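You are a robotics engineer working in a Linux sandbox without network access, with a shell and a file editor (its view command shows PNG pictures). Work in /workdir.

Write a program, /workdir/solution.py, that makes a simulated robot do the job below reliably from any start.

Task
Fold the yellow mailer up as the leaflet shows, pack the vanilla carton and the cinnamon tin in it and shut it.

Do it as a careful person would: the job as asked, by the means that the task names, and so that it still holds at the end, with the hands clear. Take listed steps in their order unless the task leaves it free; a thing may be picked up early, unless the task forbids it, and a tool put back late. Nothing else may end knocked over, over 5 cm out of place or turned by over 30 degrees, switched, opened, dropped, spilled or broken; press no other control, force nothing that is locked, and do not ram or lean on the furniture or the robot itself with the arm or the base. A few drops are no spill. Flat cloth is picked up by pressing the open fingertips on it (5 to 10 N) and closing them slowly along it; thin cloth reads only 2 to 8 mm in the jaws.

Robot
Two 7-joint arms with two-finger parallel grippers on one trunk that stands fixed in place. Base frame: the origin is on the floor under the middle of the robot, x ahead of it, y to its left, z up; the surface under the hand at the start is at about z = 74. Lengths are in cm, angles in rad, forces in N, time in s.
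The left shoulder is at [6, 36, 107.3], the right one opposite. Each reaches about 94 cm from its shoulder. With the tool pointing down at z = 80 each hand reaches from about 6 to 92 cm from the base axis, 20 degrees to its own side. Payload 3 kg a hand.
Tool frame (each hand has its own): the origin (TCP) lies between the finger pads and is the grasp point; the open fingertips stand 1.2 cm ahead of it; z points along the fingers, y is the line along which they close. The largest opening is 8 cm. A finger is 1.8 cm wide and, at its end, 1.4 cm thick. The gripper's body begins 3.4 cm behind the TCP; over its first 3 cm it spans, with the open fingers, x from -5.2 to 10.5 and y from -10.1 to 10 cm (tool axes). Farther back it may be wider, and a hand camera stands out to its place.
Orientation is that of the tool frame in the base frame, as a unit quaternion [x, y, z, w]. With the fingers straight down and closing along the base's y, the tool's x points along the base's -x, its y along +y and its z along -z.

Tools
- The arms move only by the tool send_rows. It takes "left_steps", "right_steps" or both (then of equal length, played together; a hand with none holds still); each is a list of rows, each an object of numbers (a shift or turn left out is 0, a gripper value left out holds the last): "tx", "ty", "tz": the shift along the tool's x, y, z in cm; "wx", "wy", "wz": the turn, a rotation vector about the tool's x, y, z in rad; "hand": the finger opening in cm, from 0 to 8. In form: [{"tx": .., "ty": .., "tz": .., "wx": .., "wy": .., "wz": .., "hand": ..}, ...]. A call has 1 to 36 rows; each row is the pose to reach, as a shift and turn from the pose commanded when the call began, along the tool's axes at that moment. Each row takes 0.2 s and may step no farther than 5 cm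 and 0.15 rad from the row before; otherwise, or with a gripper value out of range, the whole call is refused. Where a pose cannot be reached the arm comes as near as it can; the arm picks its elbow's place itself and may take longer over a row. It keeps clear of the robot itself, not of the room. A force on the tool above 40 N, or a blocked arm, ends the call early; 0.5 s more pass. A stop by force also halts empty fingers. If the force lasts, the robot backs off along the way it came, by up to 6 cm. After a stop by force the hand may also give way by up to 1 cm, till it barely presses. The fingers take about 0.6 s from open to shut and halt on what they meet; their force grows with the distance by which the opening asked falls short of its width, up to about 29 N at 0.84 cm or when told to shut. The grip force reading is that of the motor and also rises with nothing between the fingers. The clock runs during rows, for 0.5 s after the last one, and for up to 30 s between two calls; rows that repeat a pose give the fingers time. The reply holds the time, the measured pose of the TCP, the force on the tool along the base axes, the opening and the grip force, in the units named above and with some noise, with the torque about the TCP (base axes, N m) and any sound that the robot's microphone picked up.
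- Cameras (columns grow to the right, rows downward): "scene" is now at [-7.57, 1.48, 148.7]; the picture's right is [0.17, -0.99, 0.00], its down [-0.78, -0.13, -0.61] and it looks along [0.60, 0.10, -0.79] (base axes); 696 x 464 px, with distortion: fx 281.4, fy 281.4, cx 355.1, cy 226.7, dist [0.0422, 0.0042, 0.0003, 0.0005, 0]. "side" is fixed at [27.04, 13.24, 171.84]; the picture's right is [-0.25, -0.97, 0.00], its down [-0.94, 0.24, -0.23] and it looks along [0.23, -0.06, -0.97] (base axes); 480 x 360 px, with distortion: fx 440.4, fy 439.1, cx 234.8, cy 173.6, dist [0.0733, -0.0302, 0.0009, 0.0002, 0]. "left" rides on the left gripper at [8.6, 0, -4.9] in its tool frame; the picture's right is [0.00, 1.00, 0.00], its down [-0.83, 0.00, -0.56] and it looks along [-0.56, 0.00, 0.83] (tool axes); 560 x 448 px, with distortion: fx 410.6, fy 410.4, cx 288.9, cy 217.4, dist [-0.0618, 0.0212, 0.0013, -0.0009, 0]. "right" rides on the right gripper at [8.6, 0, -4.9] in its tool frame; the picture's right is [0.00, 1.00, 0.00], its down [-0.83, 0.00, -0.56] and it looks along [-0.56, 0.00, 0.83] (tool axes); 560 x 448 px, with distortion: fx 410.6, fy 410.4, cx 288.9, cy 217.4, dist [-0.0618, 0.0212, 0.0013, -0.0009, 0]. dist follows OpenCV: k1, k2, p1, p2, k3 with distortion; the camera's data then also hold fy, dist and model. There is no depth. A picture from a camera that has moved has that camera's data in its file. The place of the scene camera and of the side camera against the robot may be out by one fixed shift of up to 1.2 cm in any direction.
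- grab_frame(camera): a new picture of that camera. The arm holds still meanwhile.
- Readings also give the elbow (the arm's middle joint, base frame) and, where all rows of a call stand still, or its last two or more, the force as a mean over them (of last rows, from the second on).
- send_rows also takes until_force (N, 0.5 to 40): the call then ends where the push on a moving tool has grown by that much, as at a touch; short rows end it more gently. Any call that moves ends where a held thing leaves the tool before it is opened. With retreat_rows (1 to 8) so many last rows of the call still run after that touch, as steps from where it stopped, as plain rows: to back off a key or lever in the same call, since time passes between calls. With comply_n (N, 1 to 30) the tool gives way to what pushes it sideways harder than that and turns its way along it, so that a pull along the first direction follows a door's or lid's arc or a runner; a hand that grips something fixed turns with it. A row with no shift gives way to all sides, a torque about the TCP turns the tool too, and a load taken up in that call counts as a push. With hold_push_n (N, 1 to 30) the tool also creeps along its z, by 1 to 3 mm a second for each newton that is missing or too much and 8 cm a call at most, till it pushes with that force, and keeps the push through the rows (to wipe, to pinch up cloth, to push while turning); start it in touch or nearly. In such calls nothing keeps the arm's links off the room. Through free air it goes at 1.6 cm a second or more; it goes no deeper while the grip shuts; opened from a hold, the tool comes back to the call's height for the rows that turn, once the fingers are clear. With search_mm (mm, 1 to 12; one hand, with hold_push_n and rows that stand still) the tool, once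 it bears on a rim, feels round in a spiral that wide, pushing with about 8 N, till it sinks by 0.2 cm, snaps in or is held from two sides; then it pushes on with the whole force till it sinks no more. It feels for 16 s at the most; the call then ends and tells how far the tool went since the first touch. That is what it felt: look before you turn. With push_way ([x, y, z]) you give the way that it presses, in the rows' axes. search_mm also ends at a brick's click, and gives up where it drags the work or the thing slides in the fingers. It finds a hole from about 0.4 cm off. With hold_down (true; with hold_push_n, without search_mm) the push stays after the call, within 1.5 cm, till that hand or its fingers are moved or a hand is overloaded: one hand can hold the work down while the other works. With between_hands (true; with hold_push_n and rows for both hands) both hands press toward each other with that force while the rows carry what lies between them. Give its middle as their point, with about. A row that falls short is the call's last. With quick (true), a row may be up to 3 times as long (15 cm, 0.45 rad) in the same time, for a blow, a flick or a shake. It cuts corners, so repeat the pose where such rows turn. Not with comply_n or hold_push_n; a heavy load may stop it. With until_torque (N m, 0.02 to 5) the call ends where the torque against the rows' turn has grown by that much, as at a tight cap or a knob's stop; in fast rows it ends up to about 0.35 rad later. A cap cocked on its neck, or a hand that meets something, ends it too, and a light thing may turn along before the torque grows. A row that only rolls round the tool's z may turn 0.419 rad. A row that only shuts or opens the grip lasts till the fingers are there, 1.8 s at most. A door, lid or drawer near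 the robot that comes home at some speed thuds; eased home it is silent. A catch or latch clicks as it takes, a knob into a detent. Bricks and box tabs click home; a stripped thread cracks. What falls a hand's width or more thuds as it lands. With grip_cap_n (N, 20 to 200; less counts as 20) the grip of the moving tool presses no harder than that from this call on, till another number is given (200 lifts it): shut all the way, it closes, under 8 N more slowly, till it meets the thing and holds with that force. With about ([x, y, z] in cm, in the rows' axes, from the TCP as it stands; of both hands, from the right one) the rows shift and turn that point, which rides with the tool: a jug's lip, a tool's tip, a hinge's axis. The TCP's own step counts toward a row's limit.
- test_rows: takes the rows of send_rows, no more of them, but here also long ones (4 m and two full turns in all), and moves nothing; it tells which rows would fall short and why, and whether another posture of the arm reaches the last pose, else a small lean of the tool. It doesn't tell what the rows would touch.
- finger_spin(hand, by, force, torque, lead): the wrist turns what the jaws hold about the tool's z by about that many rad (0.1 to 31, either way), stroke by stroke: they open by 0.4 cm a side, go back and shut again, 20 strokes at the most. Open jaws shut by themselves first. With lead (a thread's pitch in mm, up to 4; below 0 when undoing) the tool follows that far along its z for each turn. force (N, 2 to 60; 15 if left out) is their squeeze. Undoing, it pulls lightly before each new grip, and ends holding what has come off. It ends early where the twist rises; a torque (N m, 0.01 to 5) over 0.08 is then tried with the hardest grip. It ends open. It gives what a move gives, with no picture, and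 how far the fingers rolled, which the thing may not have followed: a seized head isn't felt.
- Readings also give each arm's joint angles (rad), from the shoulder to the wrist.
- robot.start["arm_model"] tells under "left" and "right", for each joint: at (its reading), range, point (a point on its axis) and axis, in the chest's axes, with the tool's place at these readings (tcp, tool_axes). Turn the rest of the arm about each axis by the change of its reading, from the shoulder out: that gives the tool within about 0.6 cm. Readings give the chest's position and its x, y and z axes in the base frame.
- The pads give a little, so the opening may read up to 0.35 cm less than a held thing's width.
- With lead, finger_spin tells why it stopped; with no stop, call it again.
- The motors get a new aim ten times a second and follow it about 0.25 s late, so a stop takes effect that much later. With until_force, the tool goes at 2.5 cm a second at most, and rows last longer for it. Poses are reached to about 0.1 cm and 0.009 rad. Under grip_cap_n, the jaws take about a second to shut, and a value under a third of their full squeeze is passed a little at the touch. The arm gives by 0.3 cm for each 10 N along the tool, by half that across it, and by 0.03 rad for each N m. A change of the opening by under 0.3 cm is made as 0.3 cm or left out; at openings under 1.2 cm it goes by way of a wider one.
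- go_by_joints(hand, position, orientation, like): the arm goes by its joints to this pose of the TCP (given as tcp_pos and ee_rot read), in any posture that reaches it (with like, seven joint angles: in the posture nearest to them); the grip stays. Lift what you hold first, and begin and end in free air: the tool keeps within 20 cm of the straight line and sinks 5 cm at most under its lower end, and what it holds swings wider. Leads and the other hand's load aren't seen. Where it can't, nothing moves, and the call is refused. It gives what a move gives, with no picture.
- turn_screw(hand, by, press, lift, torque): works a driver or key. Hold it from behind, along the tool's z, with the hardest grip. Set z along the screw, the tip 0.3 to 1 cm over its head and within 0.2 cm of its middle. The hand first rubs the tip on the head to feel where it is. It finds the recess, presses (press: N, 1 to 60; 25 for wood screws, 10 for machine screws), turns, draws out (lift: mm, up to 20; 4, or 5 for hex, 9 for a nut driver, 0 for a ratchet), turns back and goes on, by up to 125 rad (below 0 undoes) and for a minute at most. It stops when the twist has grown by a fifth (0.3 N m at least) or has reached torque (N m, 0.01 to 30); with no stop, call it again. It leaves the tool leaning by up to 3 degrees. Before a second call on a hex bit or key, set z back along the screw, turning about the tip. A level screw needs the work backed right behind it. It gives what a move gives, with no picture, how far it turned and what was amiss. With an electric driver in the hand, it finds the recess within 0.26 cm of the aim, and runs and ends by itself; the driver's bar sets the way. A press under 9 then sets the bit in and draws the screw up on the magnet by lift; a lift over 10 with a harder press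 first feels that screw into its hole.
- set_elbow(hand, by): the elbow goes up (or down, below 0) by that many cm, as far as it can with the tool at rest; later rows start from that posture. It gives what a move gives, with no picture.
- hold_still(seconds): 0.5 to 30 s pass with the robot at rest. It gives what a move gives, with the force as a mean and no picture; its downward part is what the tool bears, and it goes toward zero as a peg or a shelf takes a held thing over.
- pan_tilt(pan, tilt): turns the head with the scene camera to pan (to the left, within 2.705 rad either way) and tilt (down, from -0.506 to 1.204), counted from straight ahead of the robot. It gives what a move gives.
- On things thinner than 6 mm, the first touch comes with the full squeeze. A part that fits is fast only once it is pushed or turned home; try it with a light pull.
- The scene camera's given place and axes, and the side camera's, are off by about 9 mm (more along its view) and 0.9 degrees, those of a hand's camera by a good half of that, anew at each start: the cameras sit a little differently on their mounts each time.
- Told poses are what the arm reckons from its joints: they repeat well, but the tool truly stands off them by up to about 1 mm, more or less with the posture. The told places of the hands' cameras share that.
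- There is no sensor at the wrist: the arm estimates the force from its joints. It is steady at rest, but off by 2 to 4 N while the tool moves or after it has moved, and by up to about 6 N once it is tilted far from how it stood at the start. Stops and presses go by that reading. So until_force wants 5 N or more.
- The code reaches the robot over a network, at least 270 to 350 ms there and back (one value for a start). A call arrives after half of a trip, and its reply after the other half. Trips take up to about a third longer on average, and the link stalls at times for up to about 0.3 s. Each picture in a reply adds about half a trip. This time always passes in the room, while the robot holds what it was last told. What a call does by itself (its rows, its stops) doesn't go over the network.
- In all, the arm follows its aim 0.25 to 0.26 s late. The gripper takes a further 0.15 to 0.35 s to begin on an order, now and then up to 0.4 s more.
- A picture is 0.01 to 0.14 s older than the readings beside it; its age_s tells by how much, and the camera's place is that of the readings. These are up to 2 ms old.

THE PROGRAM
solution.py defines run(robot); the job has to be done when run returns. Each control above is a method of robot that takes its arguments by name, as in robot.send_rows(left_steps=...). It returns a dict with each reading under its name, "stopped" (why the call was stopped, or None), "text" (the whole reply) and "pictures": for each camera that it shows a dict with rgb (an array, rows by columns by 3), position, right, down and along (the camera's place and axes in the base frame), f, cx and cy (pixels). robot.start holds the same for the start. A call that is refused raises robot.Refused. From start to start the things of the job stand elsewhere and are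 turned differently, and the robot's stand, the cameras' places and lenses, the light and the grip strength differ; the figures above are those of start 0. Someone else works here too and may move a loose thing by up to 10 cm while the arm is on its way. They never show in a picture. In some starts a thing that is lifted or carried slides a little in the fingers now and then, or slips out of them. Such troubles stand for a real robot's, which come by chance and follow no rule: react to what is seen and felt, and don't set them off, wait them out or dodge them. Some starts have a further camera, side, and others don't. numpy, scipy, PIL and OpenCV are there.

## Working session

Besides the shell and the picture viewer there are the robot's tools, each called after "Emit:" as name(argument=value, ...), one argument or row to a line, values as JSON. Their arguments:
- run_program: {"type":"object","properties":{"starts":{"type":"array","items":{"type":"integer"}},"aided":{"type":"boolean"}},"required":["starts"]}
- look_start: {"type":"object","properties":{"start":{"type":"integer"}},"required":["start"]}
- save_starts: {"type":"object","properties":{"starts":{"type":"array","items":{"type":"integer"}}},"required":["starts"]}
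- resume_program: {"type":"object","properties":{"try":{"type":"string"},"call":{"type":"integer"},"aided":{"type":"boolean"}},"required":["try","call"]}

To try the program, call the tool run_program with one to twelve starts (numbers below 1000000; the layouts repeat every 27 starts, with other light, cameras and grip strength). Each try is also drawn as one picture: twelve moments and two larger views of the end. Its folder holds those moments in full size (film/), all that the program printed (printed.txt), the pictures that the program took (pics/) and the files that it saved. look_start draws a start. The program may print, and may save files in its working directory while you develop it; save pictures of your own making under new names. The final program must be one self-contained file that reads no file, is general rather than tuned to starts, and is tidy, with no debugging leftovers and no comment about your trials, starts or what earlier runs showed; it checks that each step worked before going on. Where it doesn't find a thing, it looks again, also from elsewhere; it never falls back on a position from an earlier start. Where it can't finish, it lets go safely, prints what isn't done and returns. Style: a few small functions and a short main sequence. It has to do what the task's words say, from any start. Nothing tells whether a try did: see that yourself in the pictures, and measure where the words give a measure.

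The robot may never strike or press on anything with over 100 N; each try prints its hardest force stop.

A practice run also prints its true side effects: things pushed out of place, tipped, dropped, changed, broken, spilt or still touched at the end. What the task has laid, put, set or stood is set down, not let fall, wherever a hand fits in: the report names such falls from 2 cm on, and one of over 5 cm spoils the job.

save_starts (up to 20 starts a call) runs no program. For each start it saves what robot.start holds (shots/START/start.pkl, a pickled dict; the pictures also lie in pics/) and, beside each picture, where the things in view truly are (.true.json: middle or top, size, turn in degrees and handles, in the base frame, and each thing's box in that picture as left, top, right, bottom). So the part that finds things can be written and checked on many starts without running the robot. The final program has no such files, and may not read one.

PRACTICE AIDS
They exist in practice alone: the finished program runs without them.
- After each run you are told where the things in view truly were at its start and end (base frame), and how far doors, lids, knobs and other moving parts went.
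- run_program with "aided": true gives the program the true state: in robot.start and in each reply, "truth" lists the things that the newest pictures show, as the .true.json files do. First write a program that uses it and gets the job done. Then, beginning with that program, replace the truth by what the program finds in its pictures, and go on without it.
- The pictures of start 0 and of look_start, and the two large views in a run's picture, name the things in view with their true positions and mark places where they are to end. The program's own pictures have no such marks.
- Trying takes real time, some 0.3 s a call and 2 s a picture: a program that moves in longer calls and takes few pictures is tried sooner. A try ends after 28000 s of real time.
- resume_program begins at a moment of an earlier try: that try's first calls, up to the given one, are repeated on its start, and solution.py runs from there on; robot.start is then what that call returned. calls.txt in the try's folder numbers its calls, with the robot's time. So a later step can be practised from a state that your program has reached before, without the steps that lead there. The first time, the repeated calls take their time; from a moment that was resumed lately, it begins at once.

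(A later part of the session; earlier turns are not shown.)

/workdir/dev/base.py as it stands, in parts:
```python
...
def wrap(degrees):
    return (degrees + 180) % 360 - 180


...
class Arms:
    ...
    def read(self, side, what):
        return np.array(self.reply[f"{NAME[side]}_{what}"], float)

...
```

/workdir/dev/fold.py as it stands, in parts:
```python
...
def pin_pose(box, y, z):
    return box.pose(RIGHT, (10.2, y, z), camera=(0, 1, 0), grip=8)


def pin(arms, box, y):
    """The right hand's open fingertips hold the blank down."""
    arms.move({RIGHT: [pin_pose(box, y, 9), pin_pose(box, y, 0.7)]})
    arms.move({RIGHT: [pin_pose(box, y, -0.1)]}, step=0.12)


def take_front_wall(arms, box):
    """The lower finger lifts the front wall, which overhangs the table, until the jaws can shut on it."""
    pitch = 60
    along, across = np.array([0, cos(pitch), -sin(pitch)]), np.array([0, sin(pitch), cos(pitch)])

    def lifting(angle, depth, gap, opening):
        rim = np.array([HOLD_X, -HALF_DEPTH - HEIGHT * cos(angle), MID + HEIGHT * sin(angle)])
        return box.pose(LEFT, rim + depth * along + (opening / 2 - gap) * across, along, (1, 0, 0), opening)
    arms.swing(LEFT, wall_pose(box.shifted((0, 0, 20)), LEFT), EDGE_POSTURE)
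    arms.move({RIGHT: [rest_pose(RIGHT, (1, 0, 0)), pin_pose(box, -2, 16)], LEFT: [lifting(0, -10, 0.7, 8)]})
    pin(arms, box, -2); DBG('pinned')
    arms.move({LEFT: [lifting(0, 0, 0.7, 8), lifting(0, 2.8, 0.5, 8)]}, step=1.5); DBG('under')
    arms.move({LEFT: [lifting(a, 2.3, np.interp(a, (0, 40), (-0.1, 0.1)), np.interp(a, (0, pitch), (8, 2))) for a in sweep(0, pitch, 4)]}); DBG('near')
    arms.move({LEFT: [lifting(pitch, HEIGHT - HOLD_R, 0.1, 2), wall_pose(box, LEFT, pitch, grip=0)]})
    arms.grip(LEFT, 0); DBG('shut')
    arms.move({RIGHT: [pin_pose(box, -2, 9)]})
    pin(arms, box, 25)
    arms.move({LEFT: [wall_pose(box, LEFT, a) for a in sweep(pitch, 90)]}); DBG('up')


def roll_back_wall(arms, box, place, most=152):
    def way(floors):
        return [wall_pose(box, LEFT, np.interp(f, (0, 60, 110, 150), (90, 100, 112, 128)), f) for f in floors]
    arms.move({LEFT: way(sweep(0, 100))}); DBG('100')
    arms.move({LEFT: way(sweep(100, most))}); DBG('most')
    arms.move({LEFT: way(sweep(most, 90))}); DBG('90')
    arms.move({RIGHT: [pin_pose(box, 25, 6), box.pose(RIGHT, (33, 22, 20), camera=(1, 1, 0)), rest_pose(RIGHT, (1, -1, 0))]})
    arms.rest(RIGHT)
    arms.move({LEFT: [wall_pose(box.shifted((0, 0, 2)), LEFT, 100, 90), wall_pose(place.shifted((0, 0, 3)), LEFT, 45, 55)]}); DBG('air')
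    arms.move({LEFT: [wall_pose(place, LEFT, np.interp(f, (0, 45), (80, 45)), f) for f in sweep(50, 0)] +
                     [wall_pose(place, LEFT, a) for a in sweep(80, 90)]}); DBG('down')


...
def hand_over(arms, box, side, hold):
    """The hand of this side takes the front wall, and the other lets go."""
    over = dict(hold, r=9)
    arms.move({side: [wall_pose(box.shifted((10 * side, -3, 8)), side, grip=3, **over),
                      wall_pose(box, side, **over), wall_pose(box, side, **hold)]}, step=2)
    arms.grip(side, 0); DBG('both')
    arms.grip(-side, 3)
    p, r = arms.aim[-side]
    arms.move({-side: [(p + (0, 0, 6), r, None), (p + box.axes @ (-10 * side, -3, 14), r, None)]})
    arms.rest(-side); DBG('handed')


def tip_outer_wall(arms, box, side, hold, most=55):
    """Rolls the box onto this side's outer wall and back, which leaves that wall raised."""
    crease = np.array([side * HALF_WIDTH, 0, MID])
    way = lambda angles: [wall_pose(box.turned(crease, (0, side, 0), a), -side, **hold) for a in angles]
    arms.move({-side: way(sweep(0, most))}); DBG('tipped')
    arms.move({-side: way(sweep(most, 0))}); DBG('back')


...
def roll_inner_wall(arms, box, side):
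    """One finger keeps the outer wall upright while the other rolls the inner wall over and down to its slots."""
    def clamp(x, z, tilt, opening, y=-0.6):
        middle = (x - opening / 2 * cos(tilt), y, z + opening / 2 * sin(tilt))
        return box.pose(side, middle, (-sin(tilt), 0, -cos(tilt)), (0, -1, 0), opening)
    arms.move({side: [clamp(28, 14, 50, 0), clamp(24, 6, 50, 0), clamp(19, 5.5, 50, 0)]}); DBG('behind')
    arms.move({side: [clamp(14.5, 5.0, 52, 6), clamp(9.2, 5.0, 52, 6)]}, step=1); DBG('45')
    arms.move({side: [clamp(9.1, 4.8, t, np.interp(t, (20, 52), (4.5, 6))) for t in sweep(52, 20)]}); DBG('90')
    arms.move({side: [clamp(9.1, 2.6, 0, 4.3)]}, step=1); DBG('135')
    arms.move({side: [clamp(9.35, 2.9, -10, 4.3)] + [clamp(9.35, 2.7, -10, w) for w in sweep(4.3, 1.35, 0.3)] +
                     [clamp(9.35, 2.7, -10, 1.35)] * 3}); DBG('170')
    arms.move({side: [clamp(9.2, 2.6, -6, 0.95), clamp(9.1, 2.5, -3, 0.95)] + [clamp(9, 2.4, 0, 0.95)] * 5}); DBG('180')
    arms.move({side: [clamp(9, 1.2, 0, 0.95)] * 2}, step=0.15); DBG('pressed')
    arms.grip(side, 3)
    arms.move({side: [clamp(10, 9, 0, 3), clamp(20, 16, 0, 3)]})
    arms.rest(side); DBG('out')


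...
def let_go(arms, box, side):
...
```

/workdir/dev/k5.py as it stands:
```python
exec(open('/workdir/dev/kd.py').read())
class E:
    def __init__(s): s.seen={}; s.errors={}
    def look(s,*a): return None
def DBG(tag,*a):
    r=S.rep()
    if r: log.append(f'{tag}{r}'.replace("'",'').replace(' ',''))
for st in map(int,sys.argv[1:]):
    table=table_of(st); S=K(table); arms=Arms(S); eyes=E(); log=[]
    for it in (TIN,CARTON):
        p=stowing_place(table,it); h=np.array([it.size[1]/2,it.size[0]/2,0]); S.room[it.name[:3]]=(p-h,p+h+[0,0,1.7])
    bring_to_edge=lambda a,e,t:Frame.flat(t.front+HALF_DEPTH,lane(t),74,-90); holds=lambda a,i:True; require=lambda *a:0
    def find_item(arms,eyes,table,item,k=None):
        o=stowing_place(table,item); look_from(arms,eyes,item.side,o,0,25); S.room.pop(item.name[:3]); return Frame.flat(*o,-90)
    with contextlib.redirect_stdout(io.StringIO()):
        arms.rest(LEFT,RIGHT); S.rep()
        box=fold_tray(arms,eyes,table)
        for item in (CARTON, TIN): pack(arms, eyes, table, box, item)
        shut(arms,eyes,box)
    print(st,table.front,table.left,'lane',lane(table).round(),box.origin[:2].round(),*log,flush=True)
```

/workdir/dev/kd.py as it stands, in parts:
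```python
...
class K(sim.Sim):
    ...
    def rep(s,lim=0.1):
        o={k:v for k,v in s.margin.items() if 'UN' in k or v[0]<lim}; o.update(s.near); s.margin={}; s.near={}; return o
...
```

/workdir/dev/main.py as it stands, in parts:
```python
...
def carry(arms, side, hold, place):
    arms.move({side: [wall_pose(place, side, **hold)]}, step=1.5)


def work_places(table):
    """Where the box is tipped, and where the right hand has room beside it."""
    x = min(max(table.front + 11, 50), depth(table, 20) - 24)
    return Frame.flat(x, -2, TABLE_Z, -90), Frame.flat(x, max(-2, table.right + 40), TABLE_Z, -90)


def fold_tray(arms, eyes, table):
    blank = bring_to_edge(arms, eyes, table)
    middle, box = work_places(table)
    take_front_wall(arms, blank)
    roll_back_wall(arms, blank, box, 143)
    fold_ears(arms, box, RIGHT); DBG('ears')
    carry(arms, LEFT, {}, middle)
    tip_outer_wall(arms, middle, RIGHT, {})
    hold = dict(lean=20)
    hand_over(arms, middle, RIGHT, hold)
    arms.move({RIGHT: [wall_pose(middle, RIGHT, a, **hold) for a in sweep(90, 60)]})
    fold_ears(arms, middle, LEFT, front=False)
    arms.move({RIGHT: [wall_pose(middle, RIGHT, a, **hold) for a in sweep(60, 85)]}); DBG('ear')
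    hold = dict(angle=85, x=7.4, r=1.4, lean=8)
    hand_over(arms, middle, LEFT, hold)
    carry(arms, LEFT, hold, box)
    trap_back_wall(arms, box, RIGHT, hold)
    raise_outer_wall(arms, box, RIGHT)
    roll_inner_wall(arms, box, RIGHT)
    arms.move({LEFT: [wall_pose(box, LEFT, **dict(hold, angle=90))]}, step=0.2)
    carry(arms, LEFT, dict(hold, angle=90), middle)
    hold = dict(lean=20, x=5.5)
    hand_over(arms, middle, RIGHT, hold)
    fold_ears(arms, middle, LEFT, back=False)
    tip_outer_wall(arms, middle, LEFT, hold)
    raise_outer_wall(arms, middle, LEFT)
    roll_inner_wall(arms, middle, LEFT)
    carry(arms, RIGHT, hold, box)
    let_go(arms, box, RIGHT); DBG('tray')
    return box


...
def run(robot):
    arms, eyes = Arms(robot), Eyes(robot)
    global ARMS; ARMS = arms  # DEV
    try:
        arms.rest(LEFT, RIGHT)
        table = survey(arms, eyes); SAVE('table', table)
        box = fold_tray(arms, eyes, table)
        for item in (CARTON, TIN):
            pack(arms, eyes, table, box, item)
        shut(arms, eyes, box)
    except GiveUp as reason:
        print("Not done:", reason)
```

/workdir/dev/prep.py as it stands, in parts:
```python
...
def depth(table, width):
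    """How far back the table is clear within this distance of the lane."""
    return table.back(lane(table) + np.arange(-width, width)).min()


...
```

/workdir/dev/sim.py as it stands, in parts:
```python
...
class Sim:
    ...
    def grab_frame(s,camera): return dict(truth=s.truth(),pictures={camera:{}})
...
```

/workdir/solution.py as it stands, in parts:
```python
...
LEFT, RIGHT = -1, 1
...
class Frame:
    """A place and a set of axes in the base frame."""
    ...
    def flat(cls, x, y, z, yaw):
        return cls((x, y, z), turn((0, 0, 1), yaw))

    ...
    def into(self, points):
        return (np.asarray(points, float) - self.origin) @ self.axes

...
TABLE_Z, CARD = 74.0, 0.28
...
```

```bash
cd /workdir; python3 - <<'E'
s=open('dev/k5.py').read()
s=s.replace("for st in map(int,sys.argv[1:]):\n","""exec(os.environ.get('X',''))
for st in map(int,sys.argv[1:]):\n""").replace("    r=S.rep()\n","    r=S.rep(0.08)\n    if tag in '135 170 180 pressed out'.split(): r.pop('hands',0)\n")
open('dev/k5.py','w').write(s)
E
for o in "40 -105" "42 -100" "38 -112" "43 -90"; do set -- $o; export X="
def work_places(table):
    x = min(max(table.front + 11, 50), depth(table, 20) - 24)
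    return Frame.flat(x, -2, TABLE_Z, -90), Frame.flat(x, max(-2, table.right + $1), TABLE_Z, $2)
"; echo == $o; (python3 dev/k5.py 0 6 > /tmp/a.txt 2>&1 &  python3 dev/k5.py 5 9 > /tmp/b.txt 2>&1; wait); sort -n /tmp/a.txt /tmp/b.txt | cut -c1-600; done
```

```text
== 40 -105
0 28.5 51.7 lane 4.0 [47. 11.] pinned{left:(0.05,4)} under{left:(0.07,4)} ear0{right:(0.0,2),rightUNREACH:[32.4,1.3,78.4]} ear1{rightUNREACH:[37.7,1.6,78.4],right:(0.0,2)} ear2{rightUNREACH:[38.0,6.4,78.4],right:(0.0,2)} ear3{rightUNREACH:[35.8,-3.6,78.4],right:(0.0,2)} ear0{right:(0.04,6),drum:-0.7} ear1{right:(0.03,2)} ear2{right:(0.0,2)} ear3{right:(0.0,2)} behind{right:(0.07,2),drum:0.7,grater:0.4} pushed{right:(0.06,2)} left{right:(0.06,4),drum:-0.9} raised{right:(0.0,6),rightUNREACH:[42.8,-0.2,81.3]} slant{right:(0.04,4)} behind{right:(0.03,6)} 45{right:(0.01,6)} wing0{right:(0.01,2),dru
5 43.5 46.7 lane 0.0 [54.  6.] ear0{right:(0.0,2)} ear1{right:(0.01,2)} ear2{right:(0.0,2)} ear3{right:(0.0,2)} ear2{right:(0.05,2)} ear3{right:(0.05,2)} behind{drum:0.0} left{drum:0.1} wing0{right:(0.06,2)} wing2{right:(0.0,2),rightUNREACH:[57.4,-1.0,85.7]} wing3{right:(0.0,2)} wing4{right:(0.0,2)} press{right:(0.0,2),rightUNREACH:[51.1,-3.0,80.6]} off{rightUNREACH:[51.1,-3.0,82.3],right:(0.0,2)}
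6 33.5 41.7 lane 0.0 [46.  1.] ear0{right:(0.0,4),rightUNREACH:[31.7,-8.7,78.4]} ear1{right:(0.0,6)} ear2{right:(0.0,6),rightUNREACH:[37.3,-3.6,78.4]} ear3{right:(0.0,6)} ears{right:(0.06,4)} behind{drum:-0.2} left{right:(0.01,4),drum:0.0} raised{right:(0.0,4)} slant{right:(0.0,4),rightUNREACH:[38.5,-23.3,90.5]} behind{rightUNREACH:[38.5,-23.6,90.4],right:(0.0,4)} tray{right:(0.0,4),rightUNREACH:[31.0,-18.8,92.8]} wing0{right:(0.0,4),rightUNREACH:[27.9,-15.1,92.3]} wing0{right:(0.0,4),rightUNREACH:[31.0,-18.8,92.5]} wing2{right:(0.01,2)} wing3{right:(0.01,2)} wing4{right:(0.01,2)} press{right:
9 38.5 41.7 lane 0.0 [50.  1.] ear0{right:(0.0,4),rightUNREACH:[34.7,-16.7,85.1]} ear1{right:(0.05,2)} ear2{right:(0.0,2)} ear3{right:(0.01,2)} behind{drum:0.0} left{drum:0.0} tray{right:(0.03,4)} wing0{right:(0.06,4)} wing0{right:(0.02,4)} wing2{right:(0.02,2)} wing3{right:(0.02,2)} wing4{right:(0.02,2)} press{right:(0.0,2),rightUNREACH:[46.6,-8.0,80.6]} off{rightUNREACH:[46.6,-8.0,82.3],right:(0.0,2)}
== 42 -100
0 28.5 51.7 lane 4.0 [47. 13.] pinned{left:(0.05,4)} under{left:(0.07,4)} ear0{right:(0.0,2),rightUNREACH:[33.3,2.0,78.4]} ear1{rightUNREACH:[36.0,2.4,78.4],right:(0.0,2)} ear2{right:(0.0,2),rightUNREACH:[38.4,7.6,78.4]} ear3{rightUNREACH:[38.8,7.4,78.4],right:(0.0,2)} ear0{drum:-0.1} ear1{right:(0.07,2)} ear2{right:(0.05,2)} ear3{right:(0.05,2),drum:1.0} behind{grater:0.7} left{grater:0.9} wing0{right:(0.03,2)} wing2{right:(0.0,2),rightUNREACH:[50.2,6.3,85.7]} wing3{rightUNREACH:[51.0,6.2,85.7],right:(0.0,2)} wing4{right:(0.0,2)} press{right:(0.0,2),rightUNREACH:[44.2,3.7,81.5]} off{right:(0.
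5 43.5 46.7 lane 0.0 [54.  8.] ear0{right:(0.05,2)} ear1{right:(0.05,2)} ear2{right:(0.02,2)} ear3{right:(0.03,2)} ear0{drum:0.3} ear3{right:(0.07,2)} behind{drum:0.7} left{drum:0.5} wing2{right:(0.02,2)} wing3{right:(0.02,2)} wing4{right:(0.02,2)} press{right:(0.0,2),rightUNREACH:[51.9,-1.3,80.6]} off{rightUNREACH:[51.9,-1.3,81.5],right:(0.0,2)}
6 33.5 41.7 lane 0.0 [46.  3.] ear0{right:(0.0,4),rightUNREACH:[31.5,-13.7,83.4]} ear2{right:(0.02,2)} ear3{right:(0.03,2)} ear0{drum:-0.3} behind{drum:0.7} left{drum:0.5} tray{right:(0.0,4),rightUNREACH:[29.3,-16.0,92.3]} wing0{right:(0.01,4)} wing0{right:(0.0,4),rightUNREACH:[29.3,-16.0,92.0]} wing2{right:(0.04,2)} wing3{right:(0.04,2)} wing4{right:(0.04,2)} press{right:(0.0,2),rightUNREACH:[43.4,-6.3,80.6]} off{rightUNREACH:[43.4,-6.3,81.5],right:(0.0,2)}
9 38.5 41.7 lane 0.0 [50.  3.] ear0{right:(0.02,4)} ear2{right:(0.03,2)} ear3{right:(0.04,2)} ear0{drum:-0.2} behind{drum:0.7} left{drum:0.5} wing2{right:(0.05,2)} wing3{right:(0.05,2)} wing4{right:(0.05,2)} press{right:(0.0,2),rightUNREACH:[47.4,-6.3,80.6]} off{right:(0.0,2)}
== 38 -112
0 28.5 51.7 lane 4.0 [47.  9.] pinned{left:(0.05,4)} under{left:(0.07,4)} ear0{right:(0.0,2),rightUNREACH:[31.4,1.1,78.4]} ear1{rightUNREACH:[36.6,0.8,78.4],right:(0.0,2)} ear2{rightUNREACH:[37.6,5.5,78.4],right:(0.0,2)} ear3{rightUNREACH:[34.1,-4.1,78.4],right:(0.0,2)} ear0{rightUNREACH:[39.0,-6.8,80.1],right:(0.0,2),drum:0.7} ear1{right:(0.0,2),rightUNREACH:[45.1,-2.6,78.4]} ear2{rightUNREACH:[47.7,1.3,78.4],right:(0.0,2)} ear3{rightUNREACH:[44.3,-3.9,78.4],right:(0.0,2)} ears{right:(0.0,4),rightUNREACH:[37.4,-14.6,88.5]} behind{right:(0.05,2),drum:-0.9,grater:0.9} pushed{right:(0.03,2)} lef
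5 43.5 46.7 lane 0.0 [54.  4.] ear0{right:(0.0,2),rightUNREACH:[39.1,-3.9,78.4]} ear1{rightUNREACH:[43.5,-4.2,78.4],right:(0.0,2)} ear2{rightUNREACH:[45.3,0.5,78.4],right:(0.0,2)} ear3{rightUNREACH:[43.7,-4.5,78.4],right:(0.0,2)} ear1{right:(0.06,2)} ear2{right:(0.03,2)} ear3{right:(0.03,2)} pushed{right:(0.07,2)} raised{right:(0.07,2)} wing0{leaflet:-1.1} tuck0{left:(0.0,4),leftUNREACH:[66.6,2.0,92.4]} tuck1{leftUNREACH:[60.4,4.5,91.8],left:(0.0,2)} tuck2{leftUNREACH:[59.3,5.0,89.6],left:(0.0,2)} tuck3{leftUNREACH:[69.9,14.7,102.8],left:(0.0,2)} open{leftUNREACH:[60.0,40.0,97.2],left:(0.0,2)}
6 33.5 41.7 lane 0.0 [46. -1.] ear0{right:(0.0,1),rightUNREACH:[30.6,-8.9,78.4]} ear1{rightUNREACH:[35.9,-9.2,78.4],right:(0.0,1)} ear2{rightUNREACH:[36.8,-4.5,78.4],right:(0.0,1)} ear3{rightUNREACH:[33.4,-14.1,78.4],right:(0.0,1)} ear0{rightUNREACH:[43.1,-19.5,81.7],right:(0.0,1)} ear1{right:(0.0,7)} ear2{right:(0.0,6)} ear3{right:(0.0,6)} ears{right:(0.0,7)} behind{drum:0.2} left{right:(0.0,4),rightUNREACH:[36.6,-24.6,90.5]} raised{rightUNREACH:[40.7,-11.7,81.3],right:(0.0,4)} slant{right:(0.0,4),rightUNREACH:[35.7,-24.2,90.5]} behind{rightUNREACH:[34.6,-27.9,88.8],right:(0.0,2)} 45{right:(0
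9 38.5 41.7 lane 0.0 [50. -1.] ear0{right:(0.0,2),rightUNREACH:[34.6,-8.9,78.4]} ear1{rightUNREACH:[37.3,-9.2,78.4],right:(0.0,2)} ear2{right:(0.0,2),rightUNREACH:[40.8,-4.5,78.4]} ear3{rightUNREACH:[40.0,-7.6,78.4],right:(0.0,2)} ear2{right:(0.06,2)} ear3{right:(0.06,2)} ears{right:(0.02,4)} left{right:(0.0,4),rightUNREACH:[40.6,-24.6,90.5]} raised{rightUNREACH:[39.7,-24.2,88.5],right:(0.0,4)} slant{right:(0.0,4),rightUNREACH:[39.7,-24.2,90.5]} behind{rightUNREACH:[39.3,-25.4,89.9],right:(0.0,4)} 45{right:(0.03,6)} 90{right:(0.07,6)} tray{right:(0.0,4),rightUNREACH:[29.8,-16.1,92.3]} wing0{ri
== 43 -90
0 28.5 51.7 lane 4.0 [47. 14.] pinned{left:(0.05,4)} under{left:(0.07,4)} ear0{right:(0.07,2)} ear2{right:(0.04,2)} ear3{right:(0.04,2)} ear0{grater:0.2} behind{leaflet:0.7} wing0{left:(0.06,4)} wing2{right:(0.04,2)} wing3{right:(0.04,2)} wing4{right:(0.04,2)} wings{left:(0.07,4)} press{right:(0.0,2),rightUNREACH:[45.8,4.4,80.6]} off{right:(0.0,2)}
5 43.5 46.7 lane 0.0 [54.  9.] press{right:(0.02,2)} off{right:(0.04,2)}
6 33.5 41.7 lane 0.0 [46.  4.] ear0{grater:0.8} tray{right:(0.07,4)} wing0{right:(0.07,4)} press{right:(0.07,2)}
9 38.5 41.7 lane 0.0 [50.  4.]
```

```bash
cd /workdir; for o in "43 -84" "43 -87"; do set -- $o; export X="
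def work_places(table):
    x = min(max(table.front + 11, 50), depth(table, 20) - 24)
    return Frame.flat(x, -2, TABLE_Z, -90), Frame.flat(x, max(-2, table.right + $1), TABLE_Z, $2)
"; echo == $o; (python3 dev/k5.py 0 6 > /tmp/a.txt 2>&1 &  python3 dev/k5.py 5 10 > /tmp/b.txt 2>&1; wait); sort -n /tmp/a.txt /tmp/b.txt | cut -c1-400; done
```

```text
== 43 -84
0 28.5 51.7 lane 4.0 [47. 14.] pinned{left:(0.05,4)} under{left:(0.07,4)} ear3{grater:0.8} behind{leaflet:-0.8} pushed{leaflet:-0.1} wing0{left:(0.02,4)} wings{left:(0.03,4)} press{right:(0.01,2)} off{right:(0.02,2)}
5 43.5 46.7 lane 0.0 [54.  9.]
6 33.5 41.7 lane 0.0 [46.  4.]
10 43.5 46.7 lane 0.0 [54.  9.]
== 43 -87
0 28.5 51.7 lane 4.0 [47. 14.] pinned{left:(0.05,4)} under{left:(0.07,4)} ear2{right:(0.07,2)} ear0{grater:0.8} ear3{grater:0.9} behind{leaflet:0.1} pushed{leaflet:0.8} wing0{left:(0.04,4)} wing2{right:(0.06,2)} wing3{right:(0.06,2)} wing4{right:(0.06,2)} wings{left:(0.05,4)} press{right:(0.0,2)} off{right:(0.01,2)}
5 43.5 46.7 lane 0.0 [54.  9.] press{right:(0.05,2)} off{right:(0.06,2)}
6 33.5 41.7 lane 0.0 [46.  4.]
10 43.5 46.7 lane 0.0 [54.  9.] press{right:(0.05,2)} off{right:(0.06,2)}
```

```bash
cd /workdir; python3 - <<'E'
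s=open('dev/main.py').read()
old=s[s.index("def work_places"):s.index("def fold_tray")]
new='''def work_place(table, room=0):
    """A place for the box at which the table is clear for this far to its right."""
    y = max(-2, table.right + room)
    return Frame.flat(min(max(table.front + 11, 50), depth(table, 20) - 24.5), y, TABLE_Z, min(y - 88, -85))


'''
s=s.replace(old,new).replace("middle, box = work_places(table)","middle, box, last = (work_place(table, room) for room in (0, 43, 39))")
s=s.replace("""    carry(arms, RIGHT, hold, box)
    let_go(arms, box, RIGHT); DBG('tray')
    return box""","""    carry(arms, RIGHT, hold, last)
    let_go(arms, last, RIGHT); DBG('tray', last)
    return last""").replace("DBG('ears')","DBG('ears', box)").replace("DBG('ear')","DBG('ear', middle)")
open('dev/main.py','w').write(s)
s=open('dev/fold.py').read()
s=s.replace("DBG('down')","DBG('down', place)").replace("DBG('handed')","DBG('handed', box)").replace("DBG('back')","DBG('back', box)").replace("DBG('out')","DBG('out', box)").replace("DBG('up')\n\n\ndef roll","DBG('up', box)\n\n\ndef roll")
s=s.replace("pin(arms, box, 25)","pin(arms, box, 24)").replace("pin_pose(box, 25, 6)","pin_pose(box, 24, 6)")
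open('dev/fold.py','w').write(s)
E
cat > dev/dbg.py <<'E'
import pickle
ARMS=None; LAST={}; LOG=open('log.txt','w'); NCALL=[0]
SKIP=set('under near 100 90 air ear0 ear1 ear3 behind slant wing0 wing2 tuck0 shut0 open 45'.split())
def print(*a):
    t=' '.join(map(str,a)); LOG.write(t+'\n'); LOG.flush()
    if t.startswith(('Not done','Done')): __import__('builtins').print(t)
def SAVE(name,x): pickle.dump(x.__dict__ if hasattr(x,'__dict__') else x,open(name+'.pkl','wb'))
def DBG(tag,want=None):
    q=ARMS.reply
    if tag in SKIP or 'truth' not in ARMS.robot.start: return
    r=ARMS.robot.grab_frame(camera='side' if 'side' in CAMS else 'scene'); T=r['truth']; T=T if isinstance(T,list) else T['things']
    m=[t for t in T if t['name']=='yellow mailer']; a={''.join(w[0] for w in t['name'].split()[2:]):round(t['now']) for t in T if 'now' in t and 'mailer' in t['name']}
    ch=' '.join(f'{k}={v}' for k,v in sorted(a.items()) if abs(v-LAST.get(k,0))>1); LAST.update({k:v for k,v in a.items() if abs(v-LAST.get(k,0))>1})
    f=lambda h:'%s %s'%(','.join('%d'%round(v) for v in q[h+'_contact_force']),q[h+'_gripper_width'])
    if m and want is not None: p='err %.2f %.2f yaw %.1f'%(*want.into(m[0]['centre'])[:2],wrap(m[0]['yaw']-want.yaw))
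    else: p='%.1f %.1f %.1f y%.0f t%.0f'%(*m[0]['centre'],m[0]['yaw'],m[0]['tilt']) if m else ''
    print('%.0f'%q['t'],tag,p,ch,'L',f('left'),'R',f('right'))
def SHOT(name,cam):
    r=ARMS.robot.grab_frame(camera=cam); p=r['pictures'][cam]; p['truth']=r.get('truth'); pickle.dump(p,open(name+'.pkl','wb'))
E
sed -i "s/    global ARMS; ARMS = arms  # DEV/    global ARMS, CAMS; ARMS = arms; CAMS = list(robot.start['pictures'])  # DEV/" dev/main.py
cat > dev/mk.sh <<'E'
cd /workdir; for f in base see fold prep main dbg; do cat dev/$f.py; printf '\n\n'; done > solution.py; [ -n "$1" ] && cat $1 >> solution.py; python3 -m py_compile solution.py
E
sh dev/mk.sh; grep -n "ARMS, CAMS" solution.py
```

```text
969:    global ARMS, CAMS; ARMS = arms; CAMS = list(robot.start['pictures'])  # DEV
```

Emit:
run_program(
  starts=[49,33],
  aided=true,
)

```text
start 49: the program ran to its end; ended at 165 s after 72 calls; force stops 0; side effects: none; picture: runs/048_start49/film.png
truly, at the start (base frame, cm): yellow mailer middle [51.7, -6.1, 74.1], turned -86.0 degrees; vanilla carton middle [58.1, 21.2, 74.8], turned 19.0 degrees; yellow mailer inside top [52.1, -6.0, 74.3], turned -86.0 degrees; cinnamon tin middle [73.0, -24.5, 74.8], turned -99.0 degrees; shredding drum middle [57.5, -54.5, 79.5], turned -90.0 degrees; yellow mailer left inner wall middle [50.4, 12.2, 74.1], turned to 0.0 degrees (shut 90.0, open 0.0); yellow mailer right inner wall middle [52.9, -24.3, 74.1], turned to 0.0 degrees (shut 90.0, open 0.0); yellow mailer left wall top middle [50.7, 9.0, 74.1], turned to 0.0 degrees (shut 90.0, open 0.0); yellow mailer left outer wall middle [50.9, 5.7, 74.1], turned to -0.0 degrees (shut 90.0, open 0.0); yellow mailer right wall top middle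 [52.7, -21.1, 74.1], turned to 0.0 degrees (shut 90.0, open 0.0); yellow mailer left back ear middle [59.1, 5.3, 74.1], turned to 0.0 degrees (shut 90.0, open 0.0); yellow mailer right outer wall middle [52.5, -17.8, 74.1], turned to -0.0 degrees (shut 90.0, open 0.0); grater housing middle [67.5, -54.0, 79.0], turned -90.0 degrees; yellow mailer left front ear middle [42.7, 4.2, 74.1], turned to -0.0 degrees (shut 90.0, open 0.0); yellow dish middle [47.0, -54.0, 76.1], turned -90.0 degrees; yellow mailer right back ear middle [60.6, -16.3, 74.1], turned to 0.0 degrees (shut 90.0, open 0.0)
truly, at the end (base frame, cm): yellow mailer middle [51.7, -6.1, 74.1], turned -86.0 degrees; vanilla carton middle [58.1, 21.2, 74.8], turned 19.0 degrees; yellow mailer inside top [52.1, -6.0, 74.3], turned -86.0 degrees; cinnamon tin middle [73.0, -24.5, 74.8], turned -99.0 degrees; hinge pin middle [60.7, 41.5, 74.8], turned -90.0 degrees; shredding drum middle [57.5, -54.5, 79.5], turned -90.0 degrees; grater housing middle [67.5, -54.0, 79.0], turned -90.0 degrees; heat dial middle [70.5, 38.5, 74.8], turned -90.0 degrees; drip tray middle [61.7, 51.0, 75.0], turned -90.0 degrees; yellow mailer right inner wall middle [52.9, -24.3, 74.1], turned to 0.0 degrees (shut 90.0, open 0.0); yellow dish middle [47.0, -54.0, 76.1], turned -90.0 degrees; overflow ring middle [77.0, 48.5, 74.5], turned -90.0 degrees; yellow mailer right wall top middle [52.7, -21.1, 74.1], turned to 0.0 degrees (shut 90.0, open 0.0); yellow mailer right outer wall middle [52.5, -17.8, 74.1], turned to -0.0 degrees (shut 90.0, open 0.0); yellow mailer right back ear middle [60.6, -16.3, 74.1], turned to 0.0 degrees (shut 90.0, open 0.0); grater column middle [48.5, -66.0, 77.7], turned -90.0 degrees
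truly, parts that move: yellow mailer left inner wall turns from 90 (shut) to 0 (open) degrees: 0 at the start, 0 to 0 on the way, 0 at the end; yellow mailer right inner wall turns from 90 (shut) to 0 (open) degrees: 0 at the start, 0 to 0 on the way, 0 at the end; yellow mailer left wall top turns from 90 (shut) to 0 (open) degrees: 0 at the start, 0 to 0 on the way, 0 at the end; yellow mailer left outer wall turns from 90 (shut) to 0 (open) degrees: -0 at the start, -0 to -0 on the way, -0 at the end; yellow mailer right wall top turns from 90 (shut) to 0 (open) degrees: 0 at the start, 0 to 0 on the way, 0 at the end; yellow mailer left back ear turns from 90 (shut) to 0 (open) degrees: 0 at the start, 0 to 0 on the way, 0 at the end; yellow mailer right outer wall turns from 90 (shut) to 0 (open) degrees: -0 at the start, -0 to -0 on the way, -0 at the end; yellow mailer left front ear turns from 90 (shut) to 0 (open) degrees: -0 at the start, -0 to -0 on the way, -0 at the end
Not done: the vanilla carton could not be moved out of the way

start 33: the program ran to its end; ended at 911 s after 426 calls; force stops 17, the hardest at 80 N; side effects: none; picture: runs/048_start33/film.png
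truly, at the start (base frame, cm): yellow mailer middle [56.0, -10.7, 74.1], turned 97.0 degrees; vanilla carton middle [51.0, 18.1, 74.8], turned -111.0 degrees; yellow mailer inside top [55.6, -10.8, 74.3], turned 97.0 degrees; cinnamon tin middle [40.4, -31.4, 74.8], turned 118.0 degrees; yellow mailer right inner wall middle [53.7, 7.4, 74.1], turned to 0.0 degrees (shut 90.0, open 0.0); shredding drum middle [52.5, -44.5, 79.5], turned -90.0 degrees; yellow mailer right wall top middle [54.1, 4.2, 74.1], turned to 0.0 degrees (shut 90.0, open 0.0); yellow mailer right front ear middle [62.8, 1.1, 74.1], turned to -0.0 degrees (shut 90.0, open 0.0); yellow mailer right outer wall middle [54.5, 1.0, 74.1], turned to -0.0 degrees (shut 90.0, open 0.0); grater housing middle [62.5, -44.0, 79.0], turned -90.0 degrees; yellow mailer left inner wall middle [58.2, -28.9, 74.1], turned to 0.0 degrees (shut 90.0, open 0.0); yellow mailer left wall top middle [57.8, -25.7, 74.1], turned to 0.0 degrees (shut 90.0, open 0.0); yellow mailer left back ear middle [49.1, -22.5, 74.1], turned to 0.0 degrees (shut 90.0, open 0.0); yellow mailer left outer wall middle [57.4, -22.4, 74.1], turned to -0.0 degrees (shut 90.0, open 0.0); yellow mailer right back ear middle [46.5, -1.0, 74.1], turned to 0.0 degrees (shut 90.0, open 0.0); yellow mailer left lid wing middle [40.7, -22.6, 74.1], turned to 0.0 degrees (shut 90.0, open 0.0)
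truly, at the end (base frame, cm): yellow mailer middle [48.4, -1.2, 74.1], turned -91.0 degrees; vanilla carton middle [48.8, 1.7, 75.1], turned -4.0 degrees; yellow mailer inside top [48.8, -1.2, 74.3], turned -91.0 degrees; cinnamon tin middle [48.2, -4.6, 75.1], turned 178.0 degrees; grater housing middle [62.5, -44.0, 79.0], turned -90.0 degrees; shredding drum middle [52.5, -44.5, 79.5], turned -90.0 degrees; heat dial middle [65.5, 48.5, 74.8], turned -90.0 degrees; hinge pin middle [55.7, 51.5, 74.8], turned -90.0 degrees; yellow dish middle [42.0, -44.0, 76.1], turned -90.0 degrees; grater column middle [43.5, -56.0, 77.7], turned -90.0 degrees; drip tray middle [56.7, 61.0, 75.0], turned -90.0 degrees; overflow ring middle [72.0, 58.5, 74.5], turned -90.0 degrees; grater base middle [58.5, -63.0, 76.0], turned -90.0 degrees; leaflet middle [82.4, -63.0, 87.3], turned -90.0 degrees; cheddar chunk middle [43.5, -65.0, 76.1], turned -90.0 degrees; yellow mailer right wall top middle [48.3, -9.7, 80.0], turned to 93.1 degrees (shut 90.0, open 0.0)
truly, parts that move: yellow mailer right inner wall turns from 90 (shut) to 0 (open) degrees: 0 at the start, -0.2 to 108.8 on the way, 86.2 at the end; yellow mailer right wall top turns from 90 (shut) to 0 (open) degrees: 0 at the start, -0.3 to 99 on the way, 93.1 at the end; yellow mailer right front ear turns from 90 (shut) to 0 (open) degrees: -0 at the start, -0.5 to 160.6 on the way, 89.8 at the end; yellow mailer right outer wall turns from 90 (shut) to 0 (open) degrees: -0 at the start, -2.5 to 90.4 on the way, 89.5 at the end; yellow mailer left inner wall turns from 90 (shut) to 0 (open) degrees: 0 at the start, 0 to 114.5 on the way, 64.7 at the end; yellow mailer left wall top turns from 90 (shut) to 0 (open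) degrees: 0 at the start, 0 to 86.8 on the way, 47.5 at the end; yellow mailer left back ear turns from 90 (shut) to 0 (open) degrees: 0 at the start, -0.8 to 158.7 on the way, 86.9 at the end; yellow mailer left outer wall turns from 90 (shut) to 0 (open) degrees: -0 at the start, -2.6 to 90.4 on the way, 41.8 at the end
```

```bash
cd /workdir; cat runs/048_start49/log.txt; echo; cut -c1-210 runs/048_start33/log.txt
```

```text
calibration 0.81
   item cinnamon tin 0.75 0.45 [ 73.18 -24.59  74.  ] 172.0
  ! 57.8 'out of reach' ['left hand out of reach, approached as far as the arm can: row 14 (row 14: the arm is stretched; short by 2.3 cm and 0.0 rad)']
   item vanilla carton 0.47 0.14 [ 64.16 -17.69  74.  ] 2.0
64 blank err 0.00 -0.01 yaw 0.1  L 0,0,0 8.0 R 0,0,0 8.0
  ! 71.0 'out of reach' ['left hand out of reach, approached as far as the arm can: row 14 (row 14: the arm is stretched; short by 2.3 cm and 0.0 rad)']
   item vanilla carton 0.47 0.14 [ 64.08 -17.39  74.  ] 2.0
   pick vanilla carton -178.0 0 0.0
  ! 95.3 'out of reach' ['left hand out of reach, approached as far as the arm can: row 14 (row 14: the arm is stretched; short by 0.5 cm and 0.0 rad)']
   item vanilla carton 0.52 0.14 [ 64.4 -17.7  74. ] 0.0
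   pick vanilla carton 180.0 0 0.02
  ! 120.2 'out of reach' ['left hand out of reach, approached as far as the arm can: row 14 (row 14: the arm is stretched; short by 0.5 cm and 0.0 rad)']
   item vanilla carton 0.53 0.14 [ 64.55 -17.17  74.  ] 178.0
   pick vanilla carton 178.0 0 0.0
  ! 144.9 'out of reach' ['left hand out of reach, approached as far as the arm can: row 15 (row 15: the arm is stretched; short by 4.3 cm and 0.0 rad)']
   item vanilla carton 0.53 0.14 [ 64.86 -17.08  74.  ] 172.0
   pick vanilla carton 172.0 0 0.0
Not done: the vanilla carton could not be moved out of the way

calibration 0.84
   item cinnamon tin 0.76 0.45 [ 40.37 -31.51  74.  ] 26.0
   item vanilla carton 0.54 0.06 [50.65 18.   74.  ] 160.0
61 blank err 0.13 -0.24 yaw 0.0  L -2,1,0 8.0 R -1,1,0 8.0
   item vanilla carton 0.54 0.06 [50.77 18.   74.  ] 160.0
   pick vanilla carton 160.0 0 2.88
94 blank err 0.13 -0.24 yaw -0.0  L 0,1,0 7.96 R 0,0,1 8.0
   slide {1: (-1, 'wing', (0, 1, 0)), -1: (1, 'front', (1, 0, 0))} 33
113 caged 56.0 -10.7 74.1 y97 t0  L -1,0,2 0.0 R -2,0,0 0.0
  ! 117.6 'stopped in row 19 (right hand): the force on the tool passe ['stopped in row 19 (right hand): the force on the tool passed its limit at 44 N (the readings are from after the stop); the commanded pose
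118 slid err -3.93 2.70 yaw -63.4  L 2,1,0 0.0 R 0,0,2 0.0
  ! 119.8 'stopped in row 5 (right hand): the force on the tool passed ['stopped in row 5 (right hand): the force on the tool passed its limit at 51 N (the readings are from after the stop); the commanded pose 
130 blank err 0.09 -0.20 yaw -0.0  L 0,0,1 0.0 R 0,1,1 0.0
   slide {1: (-1, 'wing', (0, 1, 0)), -1: (1, 'front', (0, -1, 0))} 17
  ! 148.4 'stopped in row 4 (right hand): the force on the tool passed ['stopped in row 4 (right hand): the force on the tool passed its limit at 40 N (the readings are from after the stop); the commanded pose 
151 caged 49.2 2.4 74.2 y127 t0  L 0,-1,2 0.0 R 0,-2,6 0.0
  ! 154.4 'stopped in row 10 (right hand): the force on the tool passe ['stopped in row 10 (right hand): the force on the tool passed its limit at 69 N (the readings are from after the stop); the commanded pose
154 slid err -2.58 1.07 yaw -36.6  L -2,0,0 0.0 R 0,-1,2 0.0
  ! 157.4 'stopped in row 9 (right hand): the force on the tool passed ['stopped in row 9 (right hand): the force on the tool passed its limit at 40 N (the readings are from after the stop); the commanded pose 
167 blank err -0.13 -0.21 yaw -0.1  L 0,1,1 0.0 R -3,0,1 0.0
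   slide {1: (-1, 'wing', (-1, 0, 0)), -1: (1, 'front', (0, -1, 0))} 9
185 caged 47.2 3.8 74.2 y159 t0  L 0,1,0 0.0 R 0,-2,3 0.0
  ! 187.7 'stopped in row 9 (right hand): the force on the tool passed ['stopped in row 9 (right hand): the force on the tool passed its limit at 58 N (the readings are from after the stop); the commanded pose 
188 slid err -0.51 -0.07 yaw -4.8  L 2,1,1 0.0 R -1,0,2 0.0
201 blank err -0.18 -0.17 yaw -0.5  L 0,0,0 0.0 R 0,-1,1 0.0
   slide {1: (1, 'wing', (1, 0, 0)), -1: (-1, 'front', (0, -1, 0))} 22
218 caged 45.4 4.1 74.2 y-178 t0  L 0,0,1 0.0 R -1,-1,1 0.0
  ! 220.9 'stopped in row 7 (right hand): the force on the tool passed ['stopped in row 7 (right hand): the force on the tool passed its limit at 55 N (the readings are from after the stop); the commanded pose 
221 slid err -3.88 2.35 yaw -68.0  L -1,1,2 0.0 R -1,0,0 0.0
  ! 223.1 'stopped in row 5 (right hand): the force on the tool passed ['stopped in row 5 (right hand): the force on the tool passed its limit at 58 N (the readings are from after the stop); the commanded pose 
232 blank err -0.11 -0.13 yaw 0.2  L 0,0,0 0.0 R -1,-1,0 0.0
   slide {1: (1, 'rear', (1, 0, 0)), -1: (-1, 'front', (0, -1, 0))} 23
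250 caged 44.6 3.8 74.2 y-162 t0  L 0,2,-1 0.0 R -2,-2,0 0.0
  ! 256.0 'stopped in row 21 (right hand): the force on the tool passe ['stopped in row 21 (right hand): the force on the tool passed its limit at 40 N (the readings are from after the stop); the commanded pose
256 slid err -0.30 2.40 yaw -6.0  L 1,2,0 0.0 R 0,0,3 0.0
275 blank err -0.27 0.15 yaw 0.3  L 0,1,1 0.0 R -1,0,2 0.0
   slide {-1: (-1, 'rear', (1, 0, 0)), 1: (1, 'front', (1, 0, 0))} 3
295 caged 41.1 0.0 74.2 y-95 t0  L 2,1,3 0.0 R -1,-2,0 0.0
297 slid err 0.00 0.50 yaw 1.0  L 1,2,1 0.0 R 0,-2,0 0.0
314 blank err -0.19 0.13 yaw 0.2  L 0,1,1 0.0 R -2,1,0 0.0
   item cinnamon tin 0.76 0.45 [ 40.37 -31.51  74.  ] 26.0
   pick cinnamon tin -154.0 0 4.14
345 blank err -0.18 0.14 yaw 0.2  L 0,0,2 0.0 R -3,-1,1 8.0
361 pinned 39.4 0.0 74.1 y-89 t0  L 1,-1,2 8.0 R -2,-5,14 7.98
372 shut 39.3 0.2 74.2 y-89 t0 fw=59 L 2,-2,2 0.26 R 0,-1,11 8.0
382 up err -0.39 0.04 yaw 0.2 fw=88 L -4,2,1 0.24 R -1,-2,9 8.0
390 most 49.3 0.4 77.9 y-90 t141 bw=138 fw=-15 l=3 low=-3 row=-2 L 2,-1,12 0.24 R 3,-2,8 8.0
409 down err -0.29 0.08 yaw 0.0 bw=59 fw=89 l=0 low=1 row=0 L 0,-1,1 0.22 R 0,0,2 8.0
419 ear2 45.7 3.3 74.3 y-85 t1 rfe=160 L -1,2,2 0.22 R 1,1,1 6.0
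430 ear2 46.1 3.4 74.5 y-84 t1 bw=63 rbe=156 rfe=85 L 2,3,3 0.24 R -3,-2,0 0.0
441 ears err -0.29 0.08 yaw 0.0 bw=66 rbe=83 L 1,1,1 0.24 R -2,1,0 6.02
447 tipped 45.8 -5.4 81.5 y-90 t54 fw=86 row=54 L 1,0,0 0.24 R -1,0,2 6.02
450 back err -0.30 0.05 yaw 0.0 fw=90 row=24 L 0,0,2 0.24 R -3,-2,2 6.02
459 both 45.8 -1.7 74.2 y-90 t0 bw=64 L -3,2,3 0.24 R 0,-1,2 0.28
468 handed err -0.30 0.15 yaw 0.0  L 2,-1,1 3.04 R 0,1,2 0.28
482 ear2 46.2 -2.0 74.6 y-92 t2 fw=60 lbe=159 low=-2 row=22 L 0,2,1 0.0 R 2,-1,0 0.3
496 ear err -0.30 0.05 yaw 0.0 fw=84 lbe=84 low=0 L 1,1,0 5.96 R 0,1,2 0.28
505 both 45.8 -1.8 74.2 y-90 t0  L 0,-1,3 0.28 R -1,0,0 0.28
514 handed err -0.20 0.15 yaw 0.0  L 1,0,1 0.28 R -1,1,2 2.98
524 pushed 45.8 3.2 74.2 y-85 t0 bw=87 L 0,0,1 0.28 R 3,0,3 7.96
527 trapped 45.9 3.2 74.2 y-85 t0 fw=91 L -5,1,11 0.28 R 1,1,2 7.96
531 left 45.9 3.2 74.2 y-85 t0  L 0,2,9 0.28 R 0,2,1 5.96
539 raised 46.0 3.2 74.2 y-85 t0 rbe=89 rfe=89 row=88 rwt=2 L -1,2,7 0.28 R 1,0,4 0.0
555 135 46.0 3.2 74.2 y-85 t0 riw=38 row=90 rwt=99 L 0,0,8 0.28 R -2,0,3 4.42
  ! 559.0 'stopped in row 14 (right hand): the held thing left the too ['stopped in row 14 (right hand): the held thing left the tool; the commanded pose is now the measured one']
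560 170 46.0 3.1 74.2 y-85 t0 bw=84 riw=109 rwt=70 L -1,0,1 0.28 R 0,3,1 1.34
  ! 562.5 'stopped in row 5 (right hand): the held thing left the tool ['stopped in row 5 (right hand): the held thing left the tool; the commanded pose is now the measured one']
564 180 46.0 3.1 74.2 y-85 t0 riw=104 rwt=76 L -1,0,-1 0.28 R -1,1,4 0.92
567 pressed 46.1 3.1 74.2 y-85 t0  L 1,3,-1 0.28 R -10,-5,35 0.92
578 out err -0.07 0.36 yaw 0.0 riw=101 L 0,-1,2 0.28 R -1,1,0 3.04
591 both 46.0 -1.9 74.4 y-90 t2 fw=86 rwt=78 L 2,0,2 0.28 R 0,0,1 0.28
600 handed err -0.10 0.15 yaw 0.0  L 0,1,1 2.98 R 0,1,3 0.28
611 ear2 45.9 -1.9 74.4 y-90 t3 lfe=165 L 0,2,0 6.0 R 0,0,1 0.28
624 tipped 45.8 2.1 81.4 y-91 t54 lfe=87 low=54 L -1,0,0 5.98 R -3,-3,2 0.28
628 back err -0.20 0.15 yaw 0.0 low=24 L 0,1,1 5.98 R 0,-1,3 0.28
638 raised 45.9 -1.9 74.4 y-90 t2 lbe=90 lfe=90 low=90 lwt=2 L 1,3,0 0.0 R 1,-1,1 0.28
652 135 45.9 -1.9 74.3 y-90 t2 fw=88 liw=51 lwt=87 L -1,1,5 4.28 R 0,0,1 0.28
  ! 656.2 'stopped in row 13 (left hand): the held thing left the tool ['stopped in row 13 (left hand): the held thing left the tool; the commanded pose is now the measured one']
658 170 45.9 -2.0 74.3 y-90 t2 liw=112 lwt=68 L 0,1,3 1.16 R -1,-1,-1 0.28
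  ! 660.4 'stopped in row 5 (left hand): the held thing left the tool; ['stopped in row 5 (left hand): the held thing left the tool; the commanded pose is now the measured one']
662 180 45.9 -2.0 74.3 y-90 t2  L -1,3,3 0.9 R -1,-2,0 0.28
665 pressed 46.1 -2.1 74.3 y-90 t1  L -6,6,29 0.9 R 0,-2,-3 0.28
677 out err 0.00 0.25 yaw 0.0 lbe=84 lfe=88 liw=66 L 0,0,0 3.0 R 1,-1,2 0.28
684 up 46.0 -0.9 74.1 y-89 t0 fw=82 L 1,0,0 3.0 R -1,0,1 7.96
  ! 687.9 'out of reach' ["right hand out of reach, approached as far as the arm can: row 8 (row 8: the arm would meet the robot's body; short by 2.9 cm and 0.0 rad)"]
694 tray err -0.10 0.25 yaw 0.0  L 1,1,-1 3.0 R -1,1,0 7.96
   item vanilla carton 0.61 0.2 [65.95 24.95 74.  ] 90.0
   pick vanilla carton -90.0 0.0 2.88
716 lowered 46.0 -0.9 74.1 y-89 t0 liw=70 low=52 L -1,-1,2 2.88 R -1,-1,1 7.96
726 packed 46.0 -0.8 74.1 y-89 t0  L 0,-1,0 3.88 R -2,-1,1 7.96
   item cinnamon tin 0.76 0.47 [ 66.52 -25.05  74.  ] 90.0
   pick cinnamon tin -90.0 0.0 4.14
746 lowered 45.8 -0.7 74.1 y-88 t0 liw=66 low=46 L 0,0,0 3.88 R -2,-2,0 4.14
757 packed 45.8 -0.8 74.1 y-88 t0  L 0,1,2 3.88 R 0,1,1 5.14
782 wing3 45.9 -1.0 74.2 y-89 t0 bw=90 fw=89 llw=172 low=49 rwt=80 L 0,4,0 0.66 R -2,-1,4 0.28
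786 wing4 45.9 -1.0 74.2 y-89 t0 bw=83 llw=99 low=46 L 0,2,1 3.16 R 0,0,1 0.28
  ! 796.4 'stopped in row 20 (left hand): the force on the tool passed ['stopped in row 20 (left hand): the force on the tool passed its limit at 57 N (the readings are from after the stop); the commanded pose 
800 tuck1 45.9 -1.0 74.2 y-89 t0 llw=97 tf=14 L 2,4,18 6.0 R 1,-1,2 0.28
  ! 802.1 'stopped in row 5 (left hand): the force on the tool passed  ['stopped in row 5 (left hand): the force on the tool passed its limit at 45 N (the readings are from after the stop); the commanded pose i
802 tuck2 45.8 -1.0 74.2 y-89 t1 l=2 tf=8 L 2,0,8 5.98 R 0,1,2 0.28
  ! 803.8 'stopped in row 2 (left hand): the force on the tool passed  ['stopped in row 2 (left hand): the force on the tool passed its limit at 50 N (the readings are from after the stop); the commanded pose i
804 tuck3 45.9 -1.0 74.2 y-89 t1  L 0,2,2 5.96 R -1,-1,2 0.28
814 up 46.1 -1.0 74.1 y-88 t0 fw=82 L -1,2,1 5.96 R -1,0,1 8.0
847 wing3 45.8 -1.1 74.2 y-89 t0 bw=89 fw=89 low=41 riw=99 rlw=172 L 0,3,2 0.28 R 1,-4,2 0.68
851 wing4 45.8 -1.1 74.2 y-89 t0 bw=83 rlw=97 L 0,2,2 0.28 R 0,-1,1 3.18
862 up 46.0 -1.1 74.1 y-90 t0 fw=83 l=0 L 0,2,0 7.96 R -1,-1,0 3.18
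869 wings 46.0 -1.1 74.1 y-90 t0  L 0,1,1 7.96 R -1,1,0 3.18
  ~ 877.6 heard: click, click
878 press 46.0 -1.1 74.1 y-90 t0 bw=88 riw=94 rwt=86 L 1,1,1 7.96 R 4,0,26 5.98
  ! 886.3 'stopped in row 13 (left hand): the force on the tool passed ['stopped in row 13 (left hand): the force on the tool passed its limit at 48 N (the readings are from after the stop); the commanded pose 
886 shut1 45.8 -1.1 74.1 y-89 t0 fw=87 l=4 riw=86 rwt=94 tf=6 L 0,2,3 4.16 R 0,1,4 5.96
  ! 888.0 'stopped in row 2 (left hand): the force on the tool passed  ['stopped in row 2 (left hand): the force on the tool passed its limit at 64 N (the readings are from after the stop); the commanded pose i
888 shut2 45.8 -1.2 74.1 y-89 t0 l=6 L 0,2,7 4.16 R 0,1,4 5.98
  ! 889.7 'stopped in row 2 (left hand): the force on the tool passed  ['stopped in row 2 (left hand): the force on the tool passed its limit at 80 N (the readings are from after the stop); the commanded pose i
890 shut3 45.8 -1.2 74.1 y-89 t0 l=9 L 1,-2,8 4.78 R -2,0,3 5.96
  ! 891.5 'stopped in row 2 (left hand): the force on the tool passed  ['stopped in row 2 (left hand): the force on the tool passed its limit at 62 N (the readings are from after the stop); the commanded pose i
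892 shut4 45.8 -1.2 74.1 y-89 t0 tf=14 L -1,3,9 5.08 R 1,1,5 5.98
  ! 893.2 'stopped in row 2 (left hand): the force on the tool passed  ['stopped in row 2 (left hand): the force on the tool passed its limit at 57 N (the readings are from after the stop); the commanded pose i
893 shut5 45.9 -1.3 74.1 y-89 t0 l=12 tf=16 L 0,3,8 5.48 R 0,2,5 5.96
897 off 45.9 -1.3 74.2 y-89 t0  L -1,2,9 5.48 R 1,2,1 5.98
902 shut6 48.6 -1.2 74.1 y-91 t0 bw=91 l=88 lbe=87 tf=5 L 2,3,10 7.52 R -1,0,2 5.98
904 shut7 48.4 -1.2 74.1 y-91 t0 l=49 L 1,0,1 7.48 R -1,1,3 5.98
910 shut 48.4 -1.2 74.1 y-91 t0  L 0,1,-1 7.48 R 0,2,2 5.98
```

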